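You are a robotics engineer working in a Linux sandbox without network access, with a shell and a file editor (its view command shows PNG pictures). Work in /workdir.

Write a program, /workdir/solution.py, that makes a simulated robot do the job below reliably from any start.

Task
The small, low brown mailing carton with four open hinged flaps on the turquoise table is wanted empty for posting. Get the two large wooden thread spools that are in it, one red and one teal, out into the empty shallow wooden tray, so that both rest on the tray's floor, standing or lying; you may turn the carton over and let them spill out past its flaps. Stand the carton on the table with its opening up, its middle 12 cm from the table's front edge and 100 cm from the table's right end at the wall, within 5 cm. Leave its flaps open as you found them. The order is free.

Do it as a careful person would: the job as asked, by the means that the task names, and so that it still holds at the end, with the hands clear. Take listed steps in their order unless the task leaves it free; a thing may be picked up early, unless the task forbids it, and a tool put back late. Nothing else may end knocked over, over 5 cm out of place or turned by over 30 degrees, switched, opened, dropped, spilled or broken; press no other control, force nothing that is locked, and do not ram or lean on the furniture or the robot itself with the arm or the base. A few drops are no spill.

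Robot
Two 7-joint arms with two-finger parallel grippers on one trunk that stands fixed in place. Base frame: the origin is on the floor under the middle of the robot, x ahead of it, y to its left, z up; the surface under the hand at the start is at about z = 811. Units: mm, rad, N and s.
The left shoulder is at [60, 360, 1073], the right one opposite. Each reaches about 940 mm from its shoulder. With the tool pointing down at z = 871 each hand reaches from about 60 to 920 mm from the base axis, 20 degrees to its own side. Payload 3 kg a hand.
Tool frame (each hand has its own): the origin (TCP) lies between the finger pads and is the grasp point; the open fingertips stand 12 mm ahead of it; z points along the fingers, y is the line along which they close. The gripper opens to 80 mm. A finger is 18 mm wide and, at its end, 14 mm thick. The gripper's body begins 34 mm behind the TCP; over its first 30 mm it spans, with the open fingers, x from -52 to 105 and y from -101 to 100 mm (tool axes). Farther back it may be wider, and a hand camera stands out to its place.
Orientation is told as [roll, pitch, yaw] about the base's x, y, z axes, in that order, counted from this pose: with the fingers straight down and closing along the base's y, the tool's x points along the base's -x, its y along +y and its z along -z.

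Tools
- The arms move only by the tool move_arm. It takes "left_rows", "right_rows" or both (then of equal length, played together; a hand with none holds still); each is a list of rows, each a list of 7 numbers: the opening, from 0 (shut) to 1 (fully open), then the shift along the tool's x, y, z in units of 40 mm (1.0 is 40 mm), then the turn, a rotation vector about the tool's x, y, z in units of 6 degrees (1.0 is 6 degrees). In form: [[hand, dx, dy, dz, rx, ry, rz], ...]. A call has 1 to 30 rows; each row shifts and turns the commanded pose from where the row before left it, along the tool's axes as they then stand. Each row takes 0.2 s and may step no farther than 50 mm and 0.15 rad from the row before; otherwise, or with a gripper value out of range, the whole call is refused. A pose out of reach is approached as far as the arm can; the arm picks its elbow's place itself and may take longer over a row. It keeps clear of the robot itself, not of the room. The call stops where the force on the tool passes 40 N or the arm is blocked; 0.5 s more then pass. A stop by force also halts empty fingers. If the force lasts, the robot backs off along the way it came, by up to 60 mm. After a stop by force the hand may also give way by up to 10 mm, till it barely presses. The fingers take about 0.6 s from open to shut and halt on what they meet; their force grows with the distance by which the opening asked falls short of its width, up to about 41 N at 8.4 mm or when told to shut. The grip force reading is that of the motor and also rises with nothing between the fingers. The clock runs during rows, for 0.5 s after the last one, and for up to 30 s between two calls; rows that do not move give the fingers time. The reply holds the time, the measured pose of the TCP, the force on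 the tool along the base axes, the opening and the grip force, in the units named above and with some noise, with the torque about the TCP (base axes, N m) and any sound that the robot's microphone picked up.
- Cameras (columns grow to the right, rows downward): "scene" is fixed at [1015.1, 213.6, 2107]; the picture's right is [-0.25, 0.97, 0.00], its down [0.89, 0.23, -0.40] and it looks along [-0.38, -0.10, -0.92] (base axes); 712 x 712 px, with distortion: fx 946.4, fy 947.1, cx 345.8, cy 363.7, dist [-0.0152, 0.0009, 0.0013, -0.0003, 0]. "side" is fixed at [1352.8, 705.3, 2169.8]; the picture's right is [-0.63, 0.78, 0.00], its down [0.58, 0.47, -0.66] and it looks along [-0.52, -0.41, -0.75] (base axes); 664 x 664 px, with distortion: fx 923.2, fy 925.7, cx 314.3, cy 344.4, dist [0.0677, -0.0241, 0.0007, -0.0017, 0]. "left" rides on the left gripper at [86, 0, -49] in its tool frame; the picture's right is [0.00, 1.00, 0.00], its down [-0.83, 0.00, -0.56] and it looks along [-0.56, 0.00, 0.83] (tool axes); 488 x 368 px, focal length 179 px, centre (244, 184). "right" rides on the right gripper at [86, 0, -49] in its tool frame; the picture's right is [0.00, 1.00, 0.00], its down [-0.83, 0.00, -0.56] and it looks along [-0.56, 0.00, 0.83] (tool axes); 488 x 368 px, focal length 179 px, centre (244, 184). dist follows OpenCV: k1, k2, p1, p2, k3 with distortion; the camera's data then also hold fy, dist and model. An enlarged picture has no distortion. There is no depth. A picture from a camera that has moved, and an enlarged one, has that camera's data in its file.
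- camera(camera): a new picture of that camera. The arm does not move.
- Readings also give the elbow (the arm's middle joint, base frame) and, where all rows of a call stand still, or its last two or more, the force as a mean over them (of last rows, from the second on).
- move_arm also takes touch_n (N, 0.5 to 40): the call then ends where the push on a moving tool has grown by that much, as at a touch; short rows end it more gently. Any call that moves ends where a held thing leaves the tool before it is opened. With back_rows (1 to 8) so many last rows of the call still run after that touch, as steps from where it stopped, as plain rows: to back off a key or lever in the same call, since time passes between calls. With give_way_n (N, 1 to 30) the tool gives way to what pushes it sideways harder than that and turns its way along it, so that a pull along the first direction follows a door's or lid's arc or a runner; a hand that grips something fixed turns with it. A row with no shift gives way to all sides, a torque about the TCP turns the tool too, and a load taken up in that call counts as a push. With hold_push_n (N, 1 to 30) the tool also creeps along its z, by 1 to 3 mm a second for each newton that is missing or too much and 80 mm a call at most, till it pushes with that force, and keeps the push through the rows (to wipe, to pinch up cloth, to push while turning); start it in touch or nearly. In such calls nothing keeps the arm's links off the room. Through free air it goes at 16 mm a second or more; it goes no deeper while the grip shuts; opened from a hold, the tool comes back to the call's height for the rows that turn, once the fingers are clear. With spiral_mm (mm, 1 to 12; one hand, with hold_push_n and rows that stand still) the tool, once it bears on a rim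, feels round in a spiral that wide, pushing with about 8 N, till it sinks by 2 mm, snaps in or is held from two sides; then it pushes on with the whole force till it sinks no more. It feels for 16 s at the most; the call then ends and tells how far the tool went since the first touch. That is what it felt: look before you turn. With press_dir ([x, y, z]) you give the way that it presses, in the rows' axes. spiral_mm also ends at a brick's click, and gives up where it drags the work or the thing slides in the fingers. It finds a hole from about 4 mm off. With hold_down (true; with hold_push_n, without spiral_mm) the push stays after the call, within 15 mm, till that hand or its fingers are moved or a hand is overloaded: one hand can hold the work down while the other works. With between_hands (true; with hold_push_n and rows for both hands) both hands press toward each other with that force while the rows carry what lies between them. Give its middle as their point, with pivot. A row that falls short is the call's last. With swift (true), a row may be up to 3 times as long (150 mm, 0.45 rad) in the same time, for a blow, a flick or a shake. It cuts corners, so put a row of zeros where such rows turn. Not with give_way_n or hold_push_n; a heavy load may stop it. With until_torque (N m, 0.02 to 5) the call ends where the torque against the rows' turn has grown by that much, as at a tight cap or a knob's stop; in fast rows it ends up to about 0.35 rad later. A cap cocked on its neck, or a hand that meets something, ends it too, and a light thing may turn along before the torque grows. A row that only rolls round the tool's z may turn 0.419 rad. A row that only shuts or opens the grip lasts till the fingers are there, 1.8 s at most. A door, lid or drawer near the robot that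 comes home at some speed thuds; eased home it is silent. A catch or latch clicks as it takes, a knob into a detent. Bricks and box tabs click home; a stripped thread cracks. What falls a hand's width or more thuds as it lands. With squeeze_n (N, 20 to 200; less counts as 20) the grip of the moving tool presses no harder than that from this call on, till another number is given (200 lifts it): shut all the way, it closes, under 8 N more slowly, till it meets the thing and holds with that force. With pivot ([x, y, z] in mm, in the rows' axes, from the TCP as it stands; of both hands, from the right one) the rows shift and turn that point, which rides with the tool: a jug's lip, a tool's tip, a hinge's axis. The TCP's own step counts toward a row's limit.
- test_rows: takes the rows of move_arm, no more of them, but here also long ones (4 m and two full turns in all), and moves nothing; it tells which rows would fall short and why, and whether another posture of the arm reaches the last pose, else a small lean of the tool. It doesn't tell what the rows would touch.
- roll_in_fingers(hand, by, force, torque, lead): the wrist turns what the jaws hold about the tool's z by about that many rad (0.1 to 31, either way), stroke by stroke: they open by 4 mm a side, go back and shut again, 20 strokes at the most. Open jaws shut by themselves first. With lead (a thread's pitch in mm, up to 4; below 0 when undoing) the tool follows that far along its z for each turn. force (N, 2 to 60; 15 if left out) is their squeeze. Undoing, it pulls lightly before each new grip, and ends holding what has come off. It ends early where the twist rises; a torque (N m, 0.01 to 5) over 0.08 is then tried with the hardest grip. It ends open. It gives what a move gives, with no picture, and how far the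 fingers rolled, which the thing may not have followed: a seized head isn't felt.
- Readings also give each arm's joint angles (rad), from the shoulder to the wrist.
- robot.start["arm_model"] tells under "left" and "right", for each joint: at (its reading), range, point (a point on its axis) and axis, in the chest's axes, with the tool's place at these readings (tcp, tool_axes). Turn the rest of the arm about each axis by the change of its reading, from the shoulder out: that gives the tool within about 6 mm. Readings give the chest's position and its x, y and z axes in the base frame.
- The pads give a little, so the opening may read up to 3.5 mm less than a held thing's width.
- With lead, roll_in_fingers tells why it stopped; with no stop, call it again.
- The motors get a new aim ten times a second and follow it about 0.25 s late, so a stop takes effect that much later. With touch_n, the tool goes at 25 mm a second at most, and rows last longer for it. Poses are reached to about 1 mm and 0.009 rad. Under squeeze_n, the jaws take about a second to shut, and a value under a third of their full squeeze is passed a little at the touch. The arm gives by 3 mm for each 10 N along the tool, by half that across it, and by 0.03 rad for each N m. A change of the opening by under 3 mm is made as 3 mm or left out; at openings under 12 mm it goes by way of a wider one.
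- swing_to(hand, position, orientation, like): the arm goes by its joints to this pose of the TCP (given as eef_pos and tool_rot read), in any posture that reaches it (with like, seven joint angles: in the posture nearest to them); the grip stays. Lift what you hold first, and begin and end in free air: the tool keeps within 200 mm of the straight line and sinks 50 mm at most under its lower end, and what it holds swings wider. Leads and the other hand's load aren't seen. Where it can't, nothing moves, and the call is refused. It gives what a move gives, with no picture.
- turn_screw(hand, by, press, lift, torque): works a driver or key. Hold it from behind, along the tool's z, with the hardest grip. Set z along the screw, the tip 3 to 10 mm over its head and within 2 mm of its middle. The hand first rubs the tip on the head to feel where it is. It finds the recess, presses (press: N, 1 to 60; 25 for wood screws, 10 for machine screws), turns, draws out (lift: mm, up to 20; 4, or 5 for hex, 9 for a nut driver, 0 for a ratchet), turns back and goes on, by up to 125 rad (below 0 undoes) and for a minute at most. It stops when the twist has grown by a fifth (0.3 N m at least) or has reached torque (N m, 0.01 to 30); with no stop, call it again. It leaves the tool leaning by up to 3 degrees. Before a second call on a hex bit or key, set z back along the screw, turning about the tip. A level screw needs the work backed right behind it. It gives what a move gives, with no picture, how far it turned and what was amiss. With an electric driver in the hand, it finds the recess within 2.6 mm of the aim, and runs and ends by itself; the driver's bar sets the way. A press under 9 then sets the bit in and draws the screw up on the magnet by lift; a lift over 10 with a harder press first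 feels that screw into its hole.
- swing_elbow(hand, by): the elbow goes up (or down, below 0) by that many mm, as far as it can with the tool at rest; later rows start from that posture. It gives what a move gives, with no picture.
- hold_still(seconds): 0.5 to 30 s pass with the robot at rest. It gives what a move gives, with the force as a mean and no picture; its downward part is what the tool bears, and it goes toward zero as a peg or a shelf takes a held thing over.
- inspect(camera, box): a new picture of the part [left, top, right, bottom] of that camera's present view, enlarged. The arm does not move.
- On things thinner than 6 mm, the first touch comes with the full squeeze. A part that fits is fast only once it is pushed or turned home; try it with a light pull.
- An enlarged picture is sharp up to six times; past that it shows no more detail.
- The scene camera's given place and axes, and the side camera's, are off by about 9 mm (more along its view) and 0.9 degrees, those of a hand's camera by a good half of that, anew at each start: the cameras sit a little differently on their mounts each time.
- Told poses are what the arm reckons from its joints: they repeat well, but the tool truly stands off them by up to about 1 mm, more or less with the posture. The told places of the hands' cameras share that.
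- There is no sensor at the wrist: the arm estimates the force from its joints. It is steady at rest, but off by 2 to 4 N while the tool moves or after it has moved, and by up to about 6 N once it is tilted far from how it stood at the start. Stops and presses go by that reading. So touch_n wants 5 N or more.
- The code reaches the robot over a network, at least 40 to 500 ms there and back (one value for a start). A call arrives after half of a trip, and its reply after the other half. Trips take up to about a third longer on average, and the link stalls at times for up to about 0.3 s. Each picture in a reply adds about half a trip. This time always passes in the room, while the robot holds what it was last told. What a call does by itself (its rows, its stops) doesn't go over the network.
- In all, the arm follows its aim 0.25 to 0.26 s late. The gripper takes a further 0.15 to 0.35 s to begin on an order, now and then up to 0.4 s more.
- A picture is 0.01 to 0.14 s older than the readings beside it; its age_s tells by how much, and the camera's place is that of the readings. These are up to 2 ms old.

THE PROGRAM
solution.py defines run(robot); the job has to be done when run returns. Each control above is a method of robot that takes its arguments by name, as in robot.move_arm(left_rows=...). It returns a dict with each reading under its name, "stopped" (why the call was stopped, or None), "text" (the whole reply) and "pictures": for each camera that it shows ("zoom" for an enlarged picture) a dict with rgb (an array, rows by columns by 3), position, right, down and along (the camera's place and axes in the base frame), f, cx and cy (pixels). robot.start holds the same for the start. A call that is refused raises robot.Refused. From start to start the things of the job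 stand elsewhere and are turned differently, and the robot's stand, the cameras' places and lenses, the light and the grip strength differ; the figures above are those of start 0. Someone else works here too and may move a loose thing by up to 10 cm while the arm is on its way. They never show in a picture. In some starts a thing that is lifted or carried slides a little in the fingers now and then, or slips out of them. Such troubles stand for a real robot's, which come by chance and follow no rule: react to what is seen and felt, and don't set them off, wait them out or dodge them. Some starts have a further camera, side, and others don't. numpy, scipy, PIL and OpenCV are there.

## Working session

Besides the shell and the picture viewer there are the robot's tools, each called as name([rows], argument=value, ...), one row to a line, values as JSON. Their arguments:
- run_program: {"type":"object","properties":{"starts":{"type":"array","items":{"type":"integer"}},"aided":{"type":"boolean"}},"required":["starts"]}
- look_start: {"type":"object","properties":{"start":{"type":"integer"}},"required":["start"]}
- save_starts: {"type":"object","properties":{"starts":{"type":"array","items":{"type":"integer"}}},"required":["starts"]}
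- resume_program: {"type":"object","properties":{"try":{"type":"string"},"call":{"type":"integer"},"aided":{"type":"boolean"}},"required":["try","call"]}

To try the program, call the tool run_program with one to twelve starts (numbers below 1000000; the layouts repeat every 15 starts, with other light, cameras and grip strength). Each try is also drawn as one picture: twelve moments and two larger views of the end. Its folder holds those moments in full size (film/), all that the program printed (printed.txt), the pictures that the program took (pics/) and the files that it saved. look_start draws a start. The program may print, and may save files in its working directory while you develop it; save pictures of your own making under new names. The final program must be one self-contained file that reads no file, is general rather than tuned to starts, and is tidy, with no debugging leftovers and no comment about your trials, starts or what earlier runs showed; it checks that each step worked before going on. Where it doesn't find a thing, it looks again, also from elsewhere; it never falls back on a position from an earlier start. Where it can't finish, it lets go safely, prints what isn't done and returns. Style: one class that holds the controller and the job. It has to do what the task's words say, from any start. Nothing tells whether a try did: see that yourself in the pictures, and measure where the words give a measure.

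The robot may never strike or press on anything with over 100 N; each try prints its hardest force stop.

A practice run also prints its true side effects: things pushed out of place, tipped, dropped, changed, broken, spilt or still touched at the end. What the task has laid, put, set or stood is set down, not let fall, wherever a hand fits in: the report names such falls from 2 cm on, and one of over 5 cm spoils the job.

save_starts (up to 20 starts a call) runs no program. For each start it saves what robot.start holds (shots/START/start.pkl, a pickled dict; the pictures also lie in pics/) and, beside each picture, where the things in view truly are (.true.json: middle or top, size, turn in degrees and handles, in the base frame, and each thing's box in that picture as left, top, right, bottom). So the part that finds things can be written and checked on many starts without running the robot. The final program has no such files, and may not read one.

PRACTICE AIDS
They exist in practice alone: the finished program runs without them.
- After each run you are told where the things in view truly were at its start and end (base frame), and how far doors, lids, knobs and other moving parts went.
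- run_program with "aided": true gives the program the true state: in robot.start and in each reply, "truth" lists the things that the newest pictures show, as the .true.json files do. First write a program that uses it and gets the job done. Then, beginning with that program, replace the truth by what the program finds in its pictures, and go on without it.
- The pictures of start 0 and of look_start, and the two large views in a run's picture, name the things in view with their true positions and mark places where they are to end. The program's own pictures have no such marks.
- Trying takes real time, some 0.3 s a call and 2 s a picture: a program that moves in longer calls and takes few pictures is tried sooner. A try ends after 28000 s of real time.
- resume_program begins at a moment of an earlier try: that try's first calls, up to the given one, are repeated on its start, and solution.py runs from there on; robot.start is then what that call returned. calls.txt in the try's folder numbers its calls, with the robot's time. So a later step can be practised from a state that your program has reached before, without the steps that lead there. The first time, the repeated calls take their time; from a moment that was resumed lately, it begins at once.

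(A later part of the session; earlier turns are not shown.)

```bash
cd /workdir; sed -n 860,1340p solution.py
```

```text
    heights = np.where(turns[:, 2:] > 0, SPOOL_HALF, SPOOL_RADIUS)
    centres, axes = (likely[:, None] + heights * UP).reshape(-1, 3), np.tile(turns, (len(likely), 1))
    scores = spool_evidence(views, centres, axes, colour, 2.0)[:2].sum(0)
    resting = []
    for kind in (axes[:, 2] > 0, axes[:, 2] == 0):
        i = np.where(kind, scores, -np.inf).argmax()
        resting.append(refine_spool(views, SimpleNamespace(centre=centres[i], axis=axes[i], colour=colour), True, rng))
    best = likeliest(resting)
    if best.sharpness < CLEAR_SHARPNESS:
        leaning = [refine_spool(views, refine_spool(views, spool, False, rng), False, rng) for spool in resting]
        best = likeliest([best] + [spool for spool in leaning if spool.score > 1.2 * best.score])
    return best


def find_spools(views, scene, colours, rng):
    """The spools of these colours, as far as they are seen. A doubtful one is sought again beside the other."""
    places = resting_places(scene)
    spools = [find_spool(views, places, colour, [], rng) for colour in colours]
    spools.sort(key=lambda spool: spool.sharpness)
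    for i, spool in enumerate(spools):
        others = credible(spools[:i] + spools[i + 1:])
        if others and (spool.sharpness < CLEAR_SHARPNESS or distance(spool.centre, [], others) < 10):
            spools[i] = find_spool(views, places, spool.colour, others, rng)
    return credible(spools)


# ---- The job ----

FROM_EDGE, FROM_END = 120.0, 1000.0     # where the carton's middle is wanted
SHORTFALLS = [(0, 0), (12, 0), (12, 12), (24, 0), (24, 12), (12, 28), (33, 0), (24, 24)]    # where room is scarce
PLACE_TOLERANCE, TURN_TOLERANCE, FLAP_TOLERANCE = 20.0, 15.0, 8.0

PARKED = np.array([330.0, 560.0, 1220.0])       # the left hand, out of the way
SURVEY_SPOTS = [[(520, -400), (520, 30)], [(440, -330), (440, 170)], [(580, -430), (580, -50)]]
SURVEY_Z, LOOK_Z = TABLE_Z + 390.0, TABLE_Z + 270.0
LEAST_SUPPORT = 0.55                    # of a thing's edges in the pictures of a look
LEAST_GLIMPSE = 0.35                    # and in one picture from close by

SPOOL_GRIP, CARD_GRIP = 25.0, 1.5       # shut jaws that stay wider than this hold it
MOST_SAG = 42.0                         # how far a spool may have slid in the jaws
RAKE_DEPTH = 2.0                        # about 4 N: more would drag the carton along
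MOST_STEPS, MOST_SPOOL_STEPS, MOST_KNOCKS = 40, 30, 4

# Ever bolder ways to a spool: how far the hand may push back a flap that it can lead home again,
# how far any other flap, and how near it may come to things.
EFFORTS = [(0, 0, 2.5), (15, 5, 2.0), (35, 5, 1.0), (35, 22, 0.0), (35, 22, -2.0)]
HELPFUL_TURNS = (-50.0, 25.0, -25.0, -50.0)     # of the carton, to be tried in this order when all of those fail


class Job:
    """Looks, takes the next step that is due, and looks again, till nothing is left to do."""

    def __init__(self, robot):
        self.robot = robot
        self.reading = robot.start
        self.opening = {hand: min(robot.start[hand + '_width'], FULL_OPENING) for hand in ('left', 'right')}
        self.rng = np.random.default_rng(0)
        self.scene = np.zeros(CARTON.stop)
        self.mount, self.table, self.tray, self.carton = (self.scene[part] for part in (MOUNT, TABLE, TRAY, CARTON))
        self.found = None               # the carton's state before anything was touched
        self.spools = []
        self.taken = self.grasp = None  # the last spool taken, and the plan by which it was
        self.stalls = 0                 # steps since a spool last moved
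        self.knocks = 0                 # moves that were stopped by something in the way
        self.spare_turns = list(HELPFUL_TURNS)

    # Moving

    def pose(self, hand='right'):
        turn = Rotation.from_euler('xyz', self.reading[hand + '_tool_rot']).as_matrix()
        return np.array(self.reading[hand + '_eef_pos'], float), turn @ tool_axes(0.0)

    def rows(self, poses, hand):
        poses = [self.pose(hand), *poses]
        return [[self.opening[hand] / FULL_OPENING, *map(float, (b - a) @ old / 40),
                 *map(float, Rotation.from_matrix(old.T @ new).as_rotvec(degrees=True) / 6)]
                for (a, old), (b, new) in zip(poses, poses[1:])]

    @staticmethod
    def line(start, end, step):
        turn = Rotation.from_matrix(start[1].T @ end[1]).as_rotvec()
        count = int(np.ceil(max(np.linalg.norm(end[0] - start[0]) / step, np.linalg.norm(turn) / 0.14, 1)))
        return [(start[0] + (end[0] - start[0]) * s, start[1] @ Rotation.from_rotvec(s * turn).as_matrix())
                for s in np.arange(1, count + 1) / count]

    def arrived(self, reading, position, hand='right'):
        """Take in a move's reply, and tell whether it got there."""
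        self.reading = reading
        stop = reading['stopped'] or ''
        self.knocks += 'blocked' in stop or 'limit' in stop
        return not stop and np.linalg.norm(self.pose(hand)[0] - position) < 8

    def follow(self, poses, step=48.0, hand='right', **options):
        """Go through the poses in straight lines. Returns whether the way was gone to its end."""
        poses = [pose for a, b in zip([self.pose(hand), *poses], poses) for pose in self.line(a, b, step)]
        for part in (poses[i:i + 30] for i in range(0, len(poses), 30)):
            reading = self.robot.move_arm(**{hand + '_rows': self.rows(part, hand)}, **options)
            if not self.arrived(reading, part[-1][0], hand):
                return False
        return True

    def move(self, *positions, step=48.0, **options):
        return self.follow([(position, self.pose()[1]) for position in positions], step, **options)

    def aloft(self, position, axes):
        """A pose above the position from which the arm can swing freely with what it holds."""
        return within_reach(overhead(position, axes, CLEAR_Z + (65 if self.holding() else 35)), axes)

    def swing(self, position, axes):
        """Go from one pose aloft to another."""
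        turn = Rotation.from_matrix(axes @ tool_axes(0.0).T).as_euler('xyz')
        joints = np.radians(arm_posture(position, axes).joints)
        try:
            reading = self.robot.swing_to(hand='right', position=position.tolist(), orientation=turn.tolist(),
                                          like=joints.tolist())
        except self.robot.Refused:
            return False
        return self.arrived(reading, position)

    def grip(self, opening):
        """Set the jaws and return the width that they come to."""
        self.opening['right'] = float(opening)
        self.follow([self.pose()])
        return self.reading['right_width']

    def holding(self):
        return self.opening['right'] == 0 and self.reading['right_width'] > SPOOL_GRIP

    def approach(self, plan, short_by):
        """Come from aloft along the plan's way, and stop so many mm before its end. An empty hand feels its way."""
        care = {}
        if not self.holding():
            self.opening['right'], care = float(plan.opening), {'touch_n': 12}
        begin = plan.position + plan.way
        return (self.swing(*self.aloft(begin, plan.axes))
                and self.follow([(overhead(begin, plan.axes, CLEAR_Z), plan.axes), (begin, plan.axes)], 25)
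                and self.move(plan.position + short_by * unit(plan.way), step=25, **care))

    def leave(self, position):
        """Go aloft, by way of the position unless the hand is past it; go on after a stop."""
        for _ in range(3):
            here, axes = self.pose()
            out = position if here[2] < position[2] else here
            if self.move(out, overhead(out, axes, CLEAR_Z), self.aloft(out, axes)[0], step=25):
                break

    # Looking

    def picture(self):
        position, axes = self.pose()
        hand = hand_solids(position, axes, self.reading['right_width'])
        if self.holding():
            hand.append((position + 18 * axes[:, 2], axes, np.full(3, 40.0)))
        return make_view(self.robot.camera(camera='right')['pictures']['right'], hand)

    def view_from(self, position, axes):
        if not self.holding() and self.opening['right'] < 60:
            self.grip(FULL_OPENING)
        self.swing(*within_reach(position, axes, 20))
        return self.picture()

    def views_round(self, place, yaws):
        """Pictures of a place from several sides, beginning with the yaw that is nearest."""
        if wrap(tool_angles(self.pose()[1])[0] - np.mean(yaws)) > 0:
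            yaws = yaws[::-1]
        return [self.view_from(np.array([*place[:2], LOOK_Z]) - 30 * heading(yaw), tool_axes(yaw)) for yaw in yaws]

    def close_views(self):
        """The views of the tray and those of the carton."""
        stops = [(self.tray, (0.0, 150.0)), (self.carton, (-35.0, 85.0, 205.0))]
        order = sorted(range(2), key=lambda i: np.linalg.norm(stops[i][0][:2] - self.pose()[0][:2]))
        views = {i: self.views_round(*stops[i]) for i in order}
        return views[0], views[1]

    def mounted(self, views):
        return [mounted(view, self.mount) for view in views]

    def support(self, views, solids):
        return edge_support(self.mounted(views), solids, scene_solids(self.scene))

    def match(self, tray_views, carton_views, step):
        tray, carton = tray_solids(np.zeros(3)), carton_solids([0, 0, 0, *self.carton[3:]])
        self.tray[:] = match_nearby(self.mounted(tray_views), self.tray, tray, step)
        self.carton[:3] = match_nearby(self.mounted(carton_views), self.carton, carton, step)

    def settle_fit(self, tray_views, carton_views, more_views, free):
        """Finish fitting the scene, flaps included. Returns whether the pictures bear it out."""
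        views = tray_views + carton_views + more_views
        self.carton[:] = scan_flaps(self.mounted(views), self.scene, 85.0 if self.found is None else 10.0)
        self.match(tray_views, carton_views, 1.5)
        self.scene[:] = fit_scene(views, self.scene, free, [2, 2, 1.5, 1.5, 1.2, 1.2])
        return min(self.support(tray_views, tray_solids(self.tray)),
                   self.support(carton_views, carton_solids(self.carton))) > LEAST_SUPPORT

    def survey(self):
        """Find the table, the tray and the carton from high up, and where the camera truly sits."""
        for spots in SURVEY_SPOTS:
            wide = [self.view_from(np.array([*spot, SURVEY_Z]), tool_axes(0.0, 0.0, 15.0)) for spot in spots]
            table = find_table(self.mounted(wide))
            if table is None:
                continue
            self.table[:] = table
            self.tray[:], self.carton[:] = find_tray_and_carton(self.mounted(wide), table)
            self.scene[:] = fit_scene(wide, self.scene, [TABLE, TRAY, CARTON_POSE], [6, 5, 4, 3, 2])
            tray_views, carton_views = self.close_views()
            self.scene[:] = fit_scene(wide + tray_views + carton_views, self.scene,
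                                      [MOUNT, TABLE, TRAY, CARTON_POSE], [8, 6, 6, 5, 4, 3, 3, 2])
            if self.settle_fit(tray_views, carton_views, wide, [MOUNT, TABLE, TRAY, CARTON]):
                self.locate_spools(tray_views + carton_views)
                return True
            self.mount[:] = 0
        return False

    def look(self):
        """Find everything again near where it last was, or else afresh."""
        tray_views, carton_views = self.close_views()
        self.match(tray_views, carton_views, 8.0)
        self.scene[:] = fit_scene(tray_views + carton_views, self.scene, [TRAY, CARTON_POSE], [6, 5, 4, 3, 2])
        if not self.settle_fit(tray_views, carton_views, [], [TRAY, CARTON]):
            return self.survey()
        self.locate_spools(tray_views + carton_views)
        return True

    def locate_spools(self, views):
        """Find the spools; while one is missing, look from more sides and then along the table."""
        colours = {RED, TEAL} - ({self.taken.colour} if self.holding() else set())
        views = [with_odds(view, self.scene) for view in views]
        between = (self.tray + self.carton[:3]) / 2
        side = spin(self.table[2]) @ [0, 230, 0]
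        further = [[(self.carton, (25.0, 145.0)), (between, (-10.0, 170.0))],
                   [(foot(self.tray) - 0.8 * side, (-60.0, 90.0)), (foot(self.carton) + side, (-40.0, 100.0))]]
        self.spools = find_spools(views, self.scene, colours, self.rng)
        while len(self.spools) < len(colours) and further:
            views += [with_odds(view, self.scene) for stop in further.pop(0) for view in self.views_round(*stop)]
            self.spools = find_spools(views, self.scene, colours, self.rng)

    def spool_still_there(self, spool):
        """A last look from close by. A spool that is hidden from here gets the benefit of the doubt."""
        seen = refine_spool([with_odds(self.picture(), self.scene)], spool, True, self.rng)
        return seen.outline < 10 or (np.linalg.norm(seen.centre - spool.centre) < 5 and seen.sharpness > 0.3)

    def still_there(self, solids):
        return self.support([self.picture()], solids) > LEAST_GLIMPSE

    # The state of the job

    def in_carton(self, spool):
        return (np.abs(in_frame(self.carton, spool.centre)) < [*CARTON_HALF, CARTON_HEIGHT]).all()

    def in_tray(self, spool):
        return (np.abs(in_frame(self.tray, spool.centre)) < [*TRAY_HALF, TRAY_FLOOR + SPOOL_HALF + 6]).all()

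    def others(self, spool):
        return [other for other in self.spools if other.colour != spool.colour]

    def loose_spools(self):
        return [spool for spool in self.spools if not self.in_carton(spool)]

    def misplacement(self):
        return np.linalg.norm(in_frame(self.table, foot(self.carton))[:2] - [FROM_EDGE, FROM_END])

    def bent_flaps(self):
        return [k for k in range(4) if abs(self.carton[3 + k] - self.found[3 + k]) > FLAP_TOLERANCE]

    def undone(self):
        faults = ['the %s spool is not seen in the tray' % name for colour, name in ((RED, 'red'), (TEAL, 'teal'))
                  if not any(spool.colour == colour and self.in_tray(spool) for spool in self.spools)]
        if self.misplacement() > 2 * PLACE_TOLERANCE:
            faults.append('the carton is %.0f mm from its place' % self.misplacement())
        if self.bent_flaps():
            faults.append('a flap does not stand as it was found')
        return faults

    # What is in the way

    def fixtures(self):
        return [clutter_solid(self.table), wall_solid(self.table)]

    def surroundings(self):
        return self.fixtures() + tray_solids(self.tray)

    def obstacles(self, spool, yielded):
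        """What the hand keeps off on its way to a spool."""
        carton = funnel_solids(yielded) if self.in_carton(spool) else carton_solids(self.carton)
        return [table_solids(self.table)[0], *self.surroundings(), *carton]

    def yielded(self, give, lasting_give):
        """The carton with its flaps pushed back as far as the hand may push them."""
        if not give:
            return self.carton
        angles = np.minimum(self.found[3:] + lasting_give, WIDEST_FLAP)
        for k, more in product(range(4), np.linspace(give, 0, 3, endpoint=False)):
            angle = min(self.found[3 + k] + more, WIDEST_FLAP)
            if angle > angles[k] and self.flap_return(with_flap(self.carton, k, angle), k, 1):
                angles[k] = angle
        return np.r_[self.carton[:3], np.maximum(self.carton[3:], angles)]

    def flap_hold(self, path, flaps, skews):
        return choose(plan_flap_holds(path, flaps, skews, self.surroundings(), self.loose_spools()), 5)

    def flap_return(self, carton, k, share):
        """The plan for leading a flap that share of the way back to where it was found."""
        change = self.found[3 + k] - carton[3 + k]
        goal = with_flap(carton, k, carton[3 + k] + share * (change + 2 * np.sign(change)))
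        return self.flap_hold(np.linspace(carton, goal, 9), [k], [0, -15, 15, -30, 30, -42, 42])

    # The steps. Each returns whether it found something to try; the next look tells how it went.

    def fetch(self, spools, yielded, least_gap):
        """Pinch the spool that is easiest to take, and bring it to the tray."""
        options = []
        for spool in spools:
            plans = plan_grasp(spool, self.others(spool), self.obstacles(spool, yielded), self.rng)
            if plan := choose(plans, least_gap):
                options.append((spool, plan))
        if not options:
            return False
        spool, plan = self.taken, self.grasp = min(options, key=lambda option: option[1].cost)
        if self.approach(plan, 45) and self.spool_still_there(spool) and self.move(plan.position, touch_n=7):
            if self.grip(0) < SPOOL_GRIP:
                self.grip(plan.opening)
        self.leave(plan.position + plan.way)
        self.deliver()
        return True

    def deliver(self):
        """Set the spool that the hand holds down in the tray."""
        if not self.holding():
            return False
        solids = self.fixtures() + carton_solids(self.carton)
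        plan = choose(plan_setting(self.taken, self.grasp, self.tray, self.others(self.taken), solids, self.rng), 5)
        if plan is None:
            self.put_back()
        elif self.approach(plan, 100) and self.still_there(tray_solids(self.tray)):
            self.set_down(plan, MOST_SAG)
        else:
            self.leave(plan.position + plan.way)
        return True

    def set_down(self, plan, most_early):
        """Lower the spool till it bears, and let go unless that is too far above the planned place."""
        if self.move(plan.position + 30 * UP, touch_n=8):
            for force in (5, 8):
                if self.pose()[0][2] > plan.position[2] + 4 and self.holding():
                    self.move(plan.position - 14 * UP, touch_n=force)
        position = self.pose()[0]
        if position[2] < plan.position[2] + most_early:
            self.grip(plan.opening)
        self.leave(position + plan.way)

    def put_back(self):
        self.approach(self.grasp, 60)
        self.set_down(self.grasp, np.inf)

    def rake(self, spools, yielded, least_gap):
        """Draw a spool that the jaws cannot get at toward the carton's middle with one fingertip."""
        for spool in spools:
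            shift = (foot(self.carton) - spool.centre) * [1, 1, 0]
            overhanging = in_frame(self.table, spool.centre)[0] < -22
            if overhanging or np.linalg.norm(shift) < 12:
                continue
            plans = plan_rake(spool, shift, self.others(spool), self.obstacles(spool, yielded), self.rng)
            plan = choose(plans, least_gap)
            if plan is None:
                continue
            if self.approach(plan, 35) and self.spool_still_there(spool) and self.move(plan.position, touch_n=8):
                touched = not self.move(plan.position - 2 * HOVER * UP, touch_n=5)
                if touched:
                    pressed = self.pose()[0] - RAKE_DEPTH * UP
                    way = pressed, pressed + plan.stroke, pressed + plan.stroke + HOVER * UP
                    self.follow([(position, plan.axes) for position in way], 4)
            self.leave(plan.position + plan.way)
            return True
        return False

    def lead_flap(self, plan, firmly):
        """Take a flap between the fingers and go through the carton's planned states with it."""
        if plan is None:
            return False
        if (self.approach(plan, 70) and self.still_there(carton_solids(self.carton))
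                and self.move(plan.position, touch_n=7)):
            if self.grip(0 if firmly else plan.loose_opening) > CARD_GRIP:
                self.follow(plan.poses[1:])
                reached = np.argmin([np.linalg.norm(position - self.pose()[0]) for position, _ in plan.poses])
                self.carton[:] = plan.path[reached]
            self.grip(plan.opening)
        position, axes = self.pose()
        self.leave(position + axes @ (plan.way @ plan.axes))
        return True

    def slide_carton(self, place, turn):
        """Slide the carton by an upright flap to a place that is given in the table's frame."""
        goal = [*from_frame(self.table, [*place, 0])[:2], self.carton[2] + turn]
        path = plan_slide(self.carton, goal, self.table, self.surroundings(), self.loose_spools())
        upright = np.flatnonzero(np.abs(self.carton[3:] - 90) < 50)
        return path is not None and self.lead_flap(self.flap_hold(path, upright, [0]), firmly=True)

    def bring_near(self, turn=0.0):
        """Give the arm an easier reach into the carton: close to the table's edge and to the tray."""
        here = in_frame(self.table, foot(self.carton))[:2]
        turned = [*self.carton[:2], self.carton[2] + turn, *self.carton[3:]]
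        carton, tray = (in_frame(self.table, edge_points(solids, 12)[0])
                        for solids in (carton_solids(turned), tray_solids(self.tray)))
        behind, beside = BARE_DEPTH - carton[:, 0].max() - 6, carton[:, 1].min() - tray[:, 1].max() - 6
        place = np.array([min(80, here[0] + behind), here[1] - (beside if turn else max(beside, 0))])
        return bool(turn or np.linalg.norm(place - here) > 40) and self.slide_carton(place, turn)

    def turn_carton(self):
        """What is out of the hand's reach on the carton's far side may be within it after a turn."""
        while self.spare_turns:
            turn = wrap(self.found[2] + self.spare_turns.pop(0) - self.carton[2])
            if abs(turn) > TURN_TOLERANCE and self.bring_near(turn):
                self.stalls = 0
                return True
        return False

    def restore_flap(self, flaps):
        return any(self.lead_flap(self.flap_return(self.carton, k, share), firmly=False)
                   for k, share in product(flaps, (1, 0.5)))

    def empty_carton(self):
        waiting = [spool for spool in self.spools if not self.in_tray(spool)]
        inside = [spool for spool in waiting if self.in_carton(spool)]
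        if not waiting:
            return False
        if self.restore_flap([k for k in self.bent_flaps() if self.carton[3 + k] < self.found[3 + k]]):
            return True
        for give, lasting_give, least_gap in EFFORTS[self.stalls // 2:]:
            yielded = self.yielded(give, lasting_give)
            if (self.fetch(waiting, yielded, max(least_gap, 2.0)) or (inside and self.bring_near())
                    or self.rake(inside, yielded, least_gap)):
                return True
        return bool(inside) and self.turn_carton()

    def restore_flaps(self):
        return bool(self.bent_flaps()) and (self.restore_flap(self.bent_flaps()) or self.turn_carton())

    def place_carton(self):
        """Slide it to its place, turned as it was found, or as near to that as the things behind it allow."""
        for skew, (x, y) in product((0, -25, 25, -50, 50), SHORTFALLS):
            turn = wrap(self.found[2] + skew - self.carton[2])
            if abs(turn) < TURN_TOLERANCE and self.misplacement() < max(PLACE_TOLERANCE, np.hypot(x, y) + 6):
                return False
            if self.slide_carton([FROM_EDGE - x, FROM_END - y], turn):
                return True
        return False

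    def work(self):
        """Do the job and return what is left undone."""
        self.follow([(PARKED, tool_axes(0.0))], hand='left')
        if not self.survey():
            return ['the tray and the carton were not found']
        self.found = self.carton.copy()
        for step in range(MOST_STEPS):
            before = self.spools
            if self.knocks >= MOST_KNOCKS or not (self.deliver() or (step < MOST_SPOOL_STEPS and self.empty_carton())
                                                  or self.restore_flaps() or self.place_carton()):
                break
            if not self.look():
                return ['the tray or the carton was lost from sight']
            moved = any(old.colour == new.colour and np.linalg.norm(old.centre - new.centre) > 6
                        for old, new in product(before, self.spools))
            self.stalls = 0 if moved else self.stalls + 1
        return self.undone()

    def run(self):
        try:
            undone = self.work()
        except self.robot.Refused as refusal:
            undone = ['the robot refused a call: %s' % refusal]
        if self.holding():
            self.put_back()
        print('Not done: %s.' % '; '.join(undone) if undone else 'Done.')


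def run(robot):
    Job(robot).run()
```

run_program(starts=[150,151,152,153,154,155], aided=false)

```text
start 150: the program ran to its end; ended at 216 s after 85 calls; force stops 0; side effects: none; picture: runs/030_start150/film.png
truly, at the start (base frame, mm): large wooden thread spool middle [630.0, 87.0, 843.0], turned -91.0 degrees; wool tray top [615.0, -220.0, 816.0], turned -90.0 degrees; large wooden thread spool middle [574.0, 88.0, 843.0], turned -91.0 degrees; mailing carton middle [602.0, 88.0, 859.0], turned -91.0 degrees; turquoise table top top [840.0, -50.0, 811.0], turned -90.0 degrees; white carton front flap middle [825.0, -296.0, 1042.0], turned to 62.0 degrees (shut 0.0, open 170.0); mailing carton left flap middle [605.0, 222.0, 943.0], turned to 110.0 degrees (shut 0.0, open 170.0); mailing carton right flap middle [599.0, -47.0, 943.0], turned to 110.0 degrees (shut 0.0, open 170.0); mailing carton front flap middle [476.0, 90.0, 919.0], turned to 165.2 degrees (shut 0.0, open 170.0); cream sewing machine pattern dial middle [779.0, 192.0, 991.0], turned to 0.0 degrees (shut 0.0, open 90.0); wool tray middle [615.0, -220.0, 836.0], turned -90.0 degrees; mailing carton back flap middle [702.0, 86.0, 948.0], turned to 110.0 degrees (shut 0.0, open 170.0); small plastic thread spool middle [840.0, 275.0, 1072.0], turned -11.0 degrees; white carton left flap middle [915.0, -207.0, 984.0], turned to -0.0 degrees (shut 0.0, open 170.0); cream sewing machine stitch length dial middle [779.0, 192.0, 916.0], turned to 90.0 degrees (shut 0.0, open 180.0); cream sewing machine foot lifter middle [798.0, 465.0, 986.0], turned to 0.0 degrees (shut 0.0, open 55.0)
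truly, at the end (base frame, mm): large wooden thread spool middle [598.0, -302.0, 844.0], turned -135.0 degrees; wool tray top [615.0, -220.0, 816.0], turned -90.0 degrees; large wooden thread spool middle [616.0, -220.0, 844.0], turned -90.0 degrees; mailing carton middle [608.0, 254.0, 859.0], turned -91.0 degrees; turquoise table top top [840.0, -50.0, 811.0], turned -90.0 degrees; white carton front flap middle [825.0, -296.0, 1042.0], turned to 62.0 degrees (shut 0.0, open 170.0); wool tray middle [615.0, -220.0, 836.0], turned -90.0 degrees; white carton left flap middle [915.0, -207.0, 984.0], turned to -0.0 degrees (shut 0.0, open 170.0); mailing carton right flap middle [606.0, 120.0, 943.0], turned to 110.1 degrees (shut 0.0, open 170.0); quilt block middle [798.0, -82.0, 813.0], turned -86.0 degrees; white carton middle [917.0, -294.0, 899.0], turned -89.0 degrees; ovenware carton front flap middle [709.0, 676.0, 1079.0], turned to -0.0 degrees (shut 0.0, open 170.0); rolled tape measure middle [775.0, -495.0, 820.0], turned -90.0 degrees; white carton right flap middle [920.0, -480.0, 1028.0], turned to 132.0 degrees (shut 0.0, open 170.0); mailing carton left flap middle [611.0, 389.0, 943.0], turned to 110.0 degrees (shut 0.0, open 170.0); quilt block middle [800.0, 40.0, 813.0], turned -90.0 degrees
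truly, parts that move: white carton front flap turns from 0 (shut) to 170 (open) degrees: 62 at the start, 62 to 62 on the way, 62 at the end; mailing carton left flap turns from 0 (shut) to 170 (open) degrees: 110 at the start, 110 to 110 on the way, 110 at the end; mailing carton right flap turns from 0 (shut) to 170 (open) degrees: 110 at the start, 109.9 to 110.5 on the way, 110.1 at the end; mailing carton front flap turns from 0 (shut) to 170 (open) degrees: 165.2 at the start, 165.2 to 165.7 on the way, 165.7 at the end; cream sewing machine pattern dial turns from 0 (shut) to 90 (open) degrees: 0 at the start, 0 to 0 on the way, 0 at the end; mailing carton back flap turns from 0 (shut) to 170 (open) degrees: 110 at the start, 110 to 110 on the way, 110 at the end; white carton left flap turns from 0 (shut) to 170 (open) degrees: -0 at the start, -0 to -0 on the way, -0 at the end; cream sewing machine stitch length dial turns from 0 (shut) to 180 (open) degrees: 90 at the start, 90 to 90 on the way, 90 at the end
Done.

start 151: the program ran to its end; ended at 205 s after 82 calls; force stops 0; side effects: none; picture: runs/030_start151/film.png
truly, at the start (base frame, mm): large wooden thread spool middle [605.0, 31.0, 843.0], turned -2.0 degrees; wool tray top [615.0, -270.0, 816.0], turned -90.0 degrees; large wooden thread spool middle [603.0, -25.0, 843.0], turned -2.0 degrees; mailing carton middle [604.0, 3.0, 859.0], turned -2.0 degrees; turquoise table top top [840.0, -100.0, 811.0], turned -90.0 degrees; mailing carton back flap middle [607.0, 102.0, 948.0], turned to 110.0 degrees (shut 0.0, open 170.0); cream sewing machine pattern dial middle [779.0, 142.0, 991.0], turned to 0.0 degrees (shut 0.0, open 90.0); small plastic thread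 spool middle [840.0, 225.0, 1072.0], turned -11.0 degrees; cream sewing machine start button middle [795.0, 382.0, 1011.0], slid to -0.0 (shut 0.0, open 4.0); mailing carton front flap middle [600.0, -123.0, 919.0], turned to 165.2 degrees (shut 0.0, open 170.0); cream sewing machine stitch length dial middle [779.0, 142.0, 916.0], turned to 90.0 degrees (shut 0.0, open 180.0); cream sewing machine foot lifter middle [798.0, 415.0, 986.0], turned to 0.0 degrees (shut 0.0, open 55.0); mailing carton left flap middle [470.0, 7.0, 943.0], turned to 110.0 degrees (shut 0.0, open 170.0); cream sewing machine middle [840.0, 260.0, 935.0], turned -90.0 degrees; white carton front flap middle [825.0, -346.0, 1042.0], turned to 62.0 degrees (shut 0.0, open 170.0); cream sewing machine bobbin cover middle [773.0, 365.0, 862.0], slid to 0.0 (shut 0.0, open 40.0)
truly, at the end (base frame, mm): large wooden thread spool middle [611.0, -339.0, 834.0], turned 81.0 degrees; large wooden thread spool middle [615.0, -272.0, 844.0], turned -1.0 degrees; mailing carton middle [596.0, 204.0, 859.0], turned -2.0 degrees; turquoise table top top [840.0, -100.0, 811.0], turned -90.0 degrees; white carton front flap middle [825.0, -346.0, 1042.0], turned to 62.0 degrees (shut 0.0, open 170.0); wool tray middle [615.0, -270.0, 836.0], turned -90.0 degrees; white carton left flap middle [915.0, -257.0, 984.0], turned to -0.0 degrees (shut 0.0, open 170.0); quilt block middle [798.0, -132.0, 813.0], turned -86.0 degrees; white carton middle [917.0, -344.0, 899.0], turned -89.0 degrees; white carton right flap middle [920.0, -530.0, 1028.0], turned to 132.0 degrees (shut 0.0, open 170.0); rolled tape measure middle [775.0, -545.0, 820.0], turned -90.0 degrees; mailing carton front flap middle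 [591.0, 78.0, 919.0], turned to 165.3 degrees (shut 0.0, open 170.0); white carton back flap middle [1042.0, -342.0, 1048.0], turned to 95.0 degrees (shut 0.0, open 170.0); wound bobbin middle [890.0, -100.0, 817.0], turned -90.0 degrees; ovenware carton front flap middle [709.0, 626.0, 1079.0], turned to -0.0 degrees (shut 0.0, open 170.0); quilt block middle [800.0, -10.0, 813.0], turned -90.0 degrees
truly, parts that move: mailing carton back flap turns from 0 (shut) to 170 (open) degrees: 110 at the start, 110 to 110 on the way, 110 at the end; cream sewing machine pattern dial turns from 0 (shut) to 90 (open) degrees: 0 at the start, 0 to 0 on the way, 0 at the end; cream sewing machine start button slides from 0 (shut) to 4 (open) mm: -0 at the start, -0 to -0 on the way, -0 at the end; mailing carton front flap turns from 0 (shut) to 170 (open) degrees: 165.2 at the start, 165.2 to 165.3 on the way, 165.3 at the end; cream sewing machine stitch length dial turns from 0 (shut) to 180 (open) degrees: 90 at the start, 90 to 90 on the way, 90 at the end; cream sewing machine foot lifter turns from 0 (shut) to 55 (open) degrees: 0 at the start, 0 to 0 on the way, 0 at the end; mailing carton left flap turns from 0 (shut) to 170 (open) degrees: 110 at the start, 109 to 110 on the way, 109 at the end; white carton front flap turns from 0 (shut) to 170 (open) degrees: 62 at the start, 62 to 62 on the way, 62 at the end
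Done.

start 152: the program ran to its end; ended at 320 s after 121 calls; force stops 0; side effects: none; picture: runs/030_start152/film.png
truly, at the start (base frame, mm): large wooden thread spool middle [668.0, 136.0, 843.0], turned -90.0 degrees; wool tray top [665.0, -220.0, 816.0], turned -90.0 degrees; large wooden thread spool middle [612.0, 136.0, 843.0], turned -90.0 degrees; mailing carton middle [640.0, 136.0, 859.0], turned -90.0 degrees; turquoise table top top [890.0, -50.0, 811.0], turned -90.0 degrees; mailing carton left flap middle [640.0, 270.0, 943.0], turned to 110.0 degrees (shut 0.0, open 170.0); mailing carton front flap middle [514.0, 136.0, 919.0], turned to 165.2 degrees (shut 0.0, open 170.0); mailing carton right flap middle [640.0, 1.0, 943.0], turned to 110.0 degrees (shut 0.0, open 170.0); mailing carton back flap middle [740.0, 136.0, 948.0], turned to 110.0 degrees (shut 0.0, open 170.0); cream sewing machine pattern dial middle [829.0, 192.0, 991.0], turned to 0.0 degrees (shut 0.0, open 90.0); white carton front flap middle [875.0, -296.0, 1042.0], turned to 62.0 degrees (shut 0.0, open 170.0); cream sewing machine stitch length dial middle [829.0, 192.0, 916.0], turned to 90.0 degrees (shut 0.0, open 180.0); wool tray middle [665.0, -220.0, 836.0], turned -90.0 degrees; small plastic thread spool middle [890.0, 275.0, 1072.0], turned -11.0 degrees; cream sewing machine start button middle [845.0, 432.0, 1011.0], slid to -0.0 (shut 0.0, open 4.0); cream sewing machine power switch middle [801.0, 165.0, 837.0], turned to -0.0 degrees (shut 0.0, open 40.0)
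truly, at the end (base frame, mm): large wooden thread spool middle [665.0, -220.0, 844.0], turned -91.0 degrees; wool tray top [665.0, -220.0, 816.0], turned -90.0 degrees; large wooden thread spool middle [608.0, -301.0, 844.0], turned -90.0 degrees; mailing carton middle [658.0, 254.0, 859.0], turned -90.0 degrees; turquoise table top top [890.0, -50.0, 811.0], turned -90.0 degrees; white carton front flap middle [875.0, -296.0, 1042.0], turned to 62.0 degrees (shut 0.0, open 170.0); wool tray middle [665.0, -220.0, 836.0], turned -90.0 degrees; white carton left flap middle [965.0, -207.0, 984.0], turned to -0.0 degrees (shut 0.0, open 170.0); mailing carton right flap middle [657.0, 119.0, 943.0], turned to 110.9 degrees (shut 0.0, open 170.0); quilt block middle [848.0, -82.0, 813.0], turned -86.0 degrees; notions card middle [917.0, -296.0, 818.0], turned -90.0 degrees; white carton middle [967.0, -294.0, 899.0], turned -89.0 degrees; rolled tape measure middle [825.0, -495.0, 820.0], turned -90.0 degrees; white carton right flap middle [970.0, -480.0, 1028.0], turned to 132.0 degrees (shut 0.0, open 170.0); quilt block middle [850.0, 40.0, 813.0], turned -90.0 degrees; wound bobbin middle [940.0, -50.0, 817.0], turned -90.0 degrees
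truly, parts that move: mailing carton left flap turns from 0 (shut) to 170 (open) degrees: 110 at the start, 110 to 110.1 on the way, 110.1 at the end; mailing carton front flap turns from 0 (shut) to 170 (open) degrees: 165.2 at the start, 165.2 to 165.4 on the way, 165.4 at the end; mailing carton right flap turns from 0 (shut) to 170 (open) degrees: 110 at the start, 110 to 111 on the way, 110.9 at the end; mailing carton back flap turns from 0 (shut) to 170 (open) degrees: 110 at the start, 110 to 110.1 on the way, 110.1 at the end; cream sewing machine pattern dial turns from 0 (shut) to 90 (open) degrees: 0 at the start, 0 to 0 on the way, 0 at the end; white carton front flap turns from 0 (shut) to 170 (open) degrees: 62 at the start, 62 to 62 on the way, 62 at the end; cream sewing machine stitch length dial turns from 0 (shut) to 180 (open) degrees: 90 at the start, 90 to 90 on the way, 90 at the end; cream sewing machine start button slides from 0 (shut) to 4 (open) mm: -0 at the start, -0 to -0 on the way, -0 at the end
Done.

start 153: the program ran to its end; ended at 184 s after 85 calls; force stops 0; side effects: none; picture: runs/030_start153/film.png
truly, at the start (base frame, mm): large wooden thread spool middle [578.0, 123.0, 843.0], turned -92.0 degrees; wool tray top [565.0, -220.0, 816.0], turned -90.0 degrees; large wooden thread spool middle [522.0, 125.0, 843.0], turned -92.0 degrees; mailing carton middle [550.0, 124.0, 859.0], turned -92.0 degrees; turquoise table top top [790.0, -50.0, 811.0], turned -90.0 degrees; mailing carton right flap middle [545.0, -10.0, 943.0], turned to 110.0 degrees (shut 0.0, open 170.0); mailing carton left flap middle [555.0, 258.0, 943.0], turned to 110.0 degrees (shut 0.0, open 170.0); mailing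 carton front flap middle [424.0, 129.0, 919.0], turned to 165.2 degrees (shut 0.0, open 170.0); mailing carton back flap middle [650.0, 120.0, 948.0], turned to 110.0 degrees (shut 0.0, open 170.0); wool tray middle [565.0, -220.0, 836.0], turned -90.0 degrees; white carton front flap middle [775.0, -296.0, 1042.0], turned to 62.0 degrees (shut 0.0, open 170.0); cream sewing machine handwheel middle [790.0, 130.0, 991.0], turned to 0.0 degrees (shut 0.0, open 360.0); quilt block middle [748.0, -82.0, 813.0], turned -86.0 degrees; cream sewing machine pattern dial middle [729.0, 192.0, 991.0], turned to 0.0 degrees (shut 0.0, open 90.0); white carton left flap middle [865.0, -207.0, 984.0], turned to -0.0 degrees (shut 0.0, open 170.0); cream sewing machine start button middle [745.0, 432.0, 1011.0], slid to -0.0 (shut 0.0, open 4.0)
truly, at the end (base frame, mm): large wooden thread spool middle [544.0, -301.0, 844.0], turned -134.0 degrees; wool tray top [565.0, -220.0, 816.0], turned -90.0 degrees; large wooden thread spool middle [565.0, -220.0, 844.0], turned -92.0 degrees; mailing carton middle [557.0, 255.0, 859.0], turned -92.0 degrees; turquoise table top top [790.0, -50.0, 811.0], turned -90.0 degrees; white carton front flap middle [775.0, -296.0, 1042.0], turned to 62.0 degrees (shut 0.0, open 170.0); wool tray middle [565.0, -220.0, 836.0], turned -90.0 degrees; white carton left flap middle [865.0, -207.0, 984.0], turned to -0.0 degrees (shut 0.0, open 170.0); mailing carton right flap middle [552.0, 121.0, 943.0], turned to 110.6 degrees (shut 0.0, open 170.0); quilt block middle [748.0, -82.0, 813.0], turned -86.0 degrees; ovenware carton front flap middle [659.0, 676.0, 1079.0], turned to -0.0 degrees (shut 0.0, open 170.0); notions card middle [817.0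, -296.0, 818.0], turned -90.0 degrees; white carton middle [867.0, -294.0, 899.0], turned -89.0 degrees; mailing carton left flap middle [561.0, 390.0, 943.0], turned to 110.0 degrees (shut 0.0, open 170.0); quilting magazine middle [708.0, 653.0, 1083.0], turned -20.0 degrees; notions card middle [820.0, -378.0, 818.0], turned -90.0 degrees
truly, parts that move: mailing carton right flap turns from 0 (shut) to 170 (open) degrees: 110 at the start, 110 to 110.6 on the way, 110.6 at the end; mailing carton left flap turns from 0 (shut) to 170 (open) degrees: 110 at the start, 110 to 110 on the way, 110 at the end; mailing carton front flap turns from 0 (shut) to 170 (open) degrees: 165.2 at the start, 165.2 to 165.3 on the way, 165.3 at the end; mailing carton back flap turns from 0 (shut) to 170 (open) degrees: 110 at the start, 110 to 110 on the way, 110 at the end; white carton front flap turns from 0 (shut) to 170 (open) degrees: 62 at the start, 62 to 62 on the way, 62 at the end; cream sewing machine handwheel turns from 0 (shut) to 360 (open) degrees: 0 at the start, 0 to 0 on the way, 0 at the end; cream sewing machine pattern dial turns from 0 (shut) to 90 (open) degrees: 0 at the start, 0 to 0 on the way, 0 at the end; white carton left flap turns from 0 (shut) to 170 (open) degrees: -0 at the start, -0 to -0 on the way, -0 at the end
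Done.

start 154: the program ran to its end; ended at 206 s after 86 calls; force stops 0; side effects: none; picture: runs/030_start154/film.png
truly, at the start (base frame, mm): large wooden thread spool middle [688.0, 160.0, 843.0], turned -90.0 degrees; wool tray top [665.0, -170.0, 816.0], turned -90.0 degrees; large wooden thread spool middle [632.0, 160.0, 843.0], turned -90.0 degrees; mailing carton middle [660.0, 160.0, 859.0], turned -90.0 degrees; turquoise table top top [890.0, 0.0, 811.0], turned -90.0 degrees; mailing carton front flap middle [534.0, 160.0, 919.0], turned to 165.2 degrees (shut 0.0, open 170.0); white carton front flap middle [875.0, -246.0, 1042.0], turned to 62.0 degrees (shut 0.0, open 170.0); mailing carton left flap middle [660.0, 294.0, 943.0], turned to 110.0 degrees (shut 0.0, open 170.0); mailing carton right flap middle [660.0, 25.0, 943.0], turned to 110.0 degrees (shut 0.0, open 170.0); wool tray middle [665.0, -170.0, 836.0], turned -90.0 degrees; white carton left flap middle [965.0, -157.0, 984.0], turned to -0.0 degrees (shut 0.0, open 170.0); mailing carton back flap middle [760.0, 160.0, 948.0], turned to 110.0 degrees (shut 0.0, open 170.0); cream sewing machine pattern dial middle [829.0, 242.0, 991.0], turned to 0.0 degrees (shut 0.0, open 90.0); quilt block middle [848.0, -32.0, 813.0], turned -86.0 degrees; cream sewing machine stitch length dial middle [829.0, 242.0, 916.0], turned to 90.0 degrees (shut 0.0, open 180.0); white carton middle [967.0, -244.0, 899.0], turned -89.0 degrees
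truly, at the end (base frame, mm): large wooden thread spool middle [666.0, -173.0, 844.0], turned -125.0 degrees; wool tray top [665.0, -170.0, 816.0], turned -90.0 degrees; large wooden thread spool middle [625.0, -97.0, 844.0], turned -131.0 degrees; mailing carton middle [658.0, 305.0, 859.0], turned -90.0 degrees; turquoise table top top [890.0, 0.0, 811.0], turned -90.0 degrees; white carton front flap middle [875.0, -246.0, 1042.0], turned to 62.0 degrees (shut 0.0, open 170.0); wool tray middle [665.0, -170.0, 836.0], turned -90.0 degrees; white carton left flap middle [965.0, -157.0, 984.0], turned to -0.0 degrees (shut 0.0, open 170.0); mailing carton right flap middle [658.0, 171.0, 943.0], turned to 110.0 degrees (shut 0.0, open 170.0); quilt block middle [848.0, -32.0, 813.0], turned -86.0 degrees; white carton middle [967.0, -244.0, 899.0], turned -89.0 degrees; notions card middle [920.0, -328.0, 818.0], turned -90.0 degrees; rolled tape measure middle [825.0, -445.0, 820.0], turned -90.0 degrees; white carton right flap middle [970.0, -430.0, 1028.0], turned to 132.0 degrees (shut 0.0, open 170.0); quilt block middle [850.0, 90.0, 813.0], turned -90.0 degrees; wound bobbin middle [940.0, 0.0, 817.0], turned -90.0 degrees
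truly, parts that move: mailing carton front flap turns from 0 (shut) to 170 (open) degrees: 165.2 at the start, 165.2 to 165.3 on the way, 165.3 at the end; white carton front flap turns from 0 (shut) to 170 (open) degrees: 62 at the start, 62 to 62 on the way, 62 at the end; mailing carton left flap turns from 0 (shut) to 170 (open) degrees: 110 at the start, 110 to 110 on the way, 110 at the end; mailing carton right flap turns from 0 (shut) to 170 (open) degrees: 110 at the start, 110 to 110.4 on the way, 110 at the end; white carton left flap turns from 0 (shut) to 170 (open) degrees: -0 at the start, -0 to -0 on the way, -0 at the end; mailing carton back flap turns from 0 (shut) to 170 (open) degrees: 110 at the start, 110 to 110 on the way, 110 at the end; cream sewing machine pattern dial turns from 0 (shut) to 90 (open) degrees: 0 at the start, 0 to 0 on the way, 0 at the end; cream sewing machine stitch length dial turns from 0 (shut) to 180 (open) degrees: 90 at the start, 90 to 90 on the way, 90 at the end
Done.

start 155: the program ran to its end; ended at 325 s after 123 calls; force stops 0; side effects: none; picture: runs/030_start155/film.png
truly, at the start (base frame, mm): large wooden thread spool middle [642.0, 109.0, 843.0], turned 179.0 degrees; wool tray top [665.0, -220.0, 816.0], turned -90.0 degrees; large wooden thread spool middle [644.0, 165.0, 843.0], turned 179.0 degrees; mailing carton middle [643.0, 137.0, 859.0], turned 179.0 degrees; turquoise table top top [890.0, -50.0, 811.0], turned -90.0 degrees; mailing carton right flap middle [509.0, 140.0, 943.0], turned to 110.0 degrees (shut 0.0, open 170.0); mailing carton front flap middle [646.0, 263.0, 919.0], turned to 165.2 degrees (shut 0.0, open 170.0); mailing carton back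 flap middle [641.0, 37.0, 948.0], turned to 110.0 degrees (shut 0.0, open 170.0); wool tray middle [665.0, -220.0, 836.0], turned -90.0 degrees; mailing carton left flap middle [777.0, 134.0, 943.0], turned to 110.0 degrees (shut 0.0, open 170.0); cream sewing machine pattern dial middle [829.0, 192.0, 991.0], turned to 0.0 degrees (shut 0.0, open 90.0); cream sewing machine stitch length dial middle [829.0, 192.0, 916.0], turned to 90.0 degrees (shut 0.0, open 180.0); small plastic thread spool middle [890.0, 275.0, 1072.0], turned -11.0 degrees; white carton front flap middle [875.0, -296.0, 1042.0], turned to 62.0 degrees (shut 0.0, open 170.0); cream sewing machine start button middle [845.0, 432.0, 1011.0], slid to -0.0 (shut 0.0, open 4.0); cream sewing machine foot lifter middle [848.0, 465.0, 986.0], turned to 0.0 degrees (shut 0.0, open 55.0)
truly, at the end (base frame, mm): large wooden thread spool middle [665.0, -136.0, 844.0], turned 135.0 degrees; wool tray top [665.0, -220.0, 816.0], turned -90.0 degrees; large wooden thread spool middle [665.0, -220.0, 844.0], turned -177.0 degrees; mailing carton middle [646.0, 253.0, 859.0], turned 178.0 degrees; turquoise table top top [890.0, -50.0, 811.0], turned -90.0 degrees; white carton front flap middle [875.0, -296.0, 1042.0], turned to 62.0 degrees (shut 0.0, open 170.0); wool tray middle [665.0, -220.0, 836.0], turned -90.0 degrees; white carton left flap middle [965.0, -207.0, 984.0], turned to -0.0 degrees (shut 0.0, open 170.0); quilt block middle [848.0, -82.0, 813.0], turned -86.0 degrees; white carton middle [967.0, -294.0, 899.0], turned -89.0 degrees; notions card middle [917.0, -296.0, 818.0], turned -90.0 degrees; white carton right flap middle [970.0, -480.0, 1028.0], turned to 132.0 degrees (shut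 0.0, open 170.0); notions card middle [920.0, -378.0, 818.0], turned -90.0 degrees; rolled tape measure middle [825.0, -495.0, 820.0], turned -90.0 degrees; white carton back flap middle [1092.0, -292.0, 1048.0], turned to 95.0 degrees (shut 0.0, open 170.0); wound bobbin middle [940.0, -50.0, 817.0], turned -90.0 degrees
truly, parts that move: mailing carton right flap turns from 0 (shut) to 170 (open) degrees: 110 at the start, 109.5 to 110 on the way, 109.7 at the end; mailing carton front flap turns from 0 (shut) to 170 (open) degrees: 165.2 at the start, 165.2 to 165.4 on the way, 165.4 at the end; mailing carton back flap turns from 0 (shut) to 170 (open) degrees: 110 at the start, 110 to 110.1 on the way, 110.1 at the end; mailing carton left flap turns from 0 (shut) to 170 (open) degrees: 110 at the start, 110 to 110.1 on the way, 110.1 at the end; cream sewing machine pattern dial turns from 0 (shut) to 90 (open) degrees: 0 at the start, 0 to 0 on the way, 0 at the end; cream sewing machine stitch length dial turns from 0 (shut) to 180 (open) degrees: 90 at the start, 90 to 90 on the way, 90 at the end; white carton front flap turns from 0 (shut) to 170 (open) degrees: 62 at the start, 62 to 62 on the way, 62 at the end; cream sewing machine start button slides from 0 (shut) to 4 (open) mm: -0 at the start, -0 to -0 on the way, -0 at the end
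Done.
```

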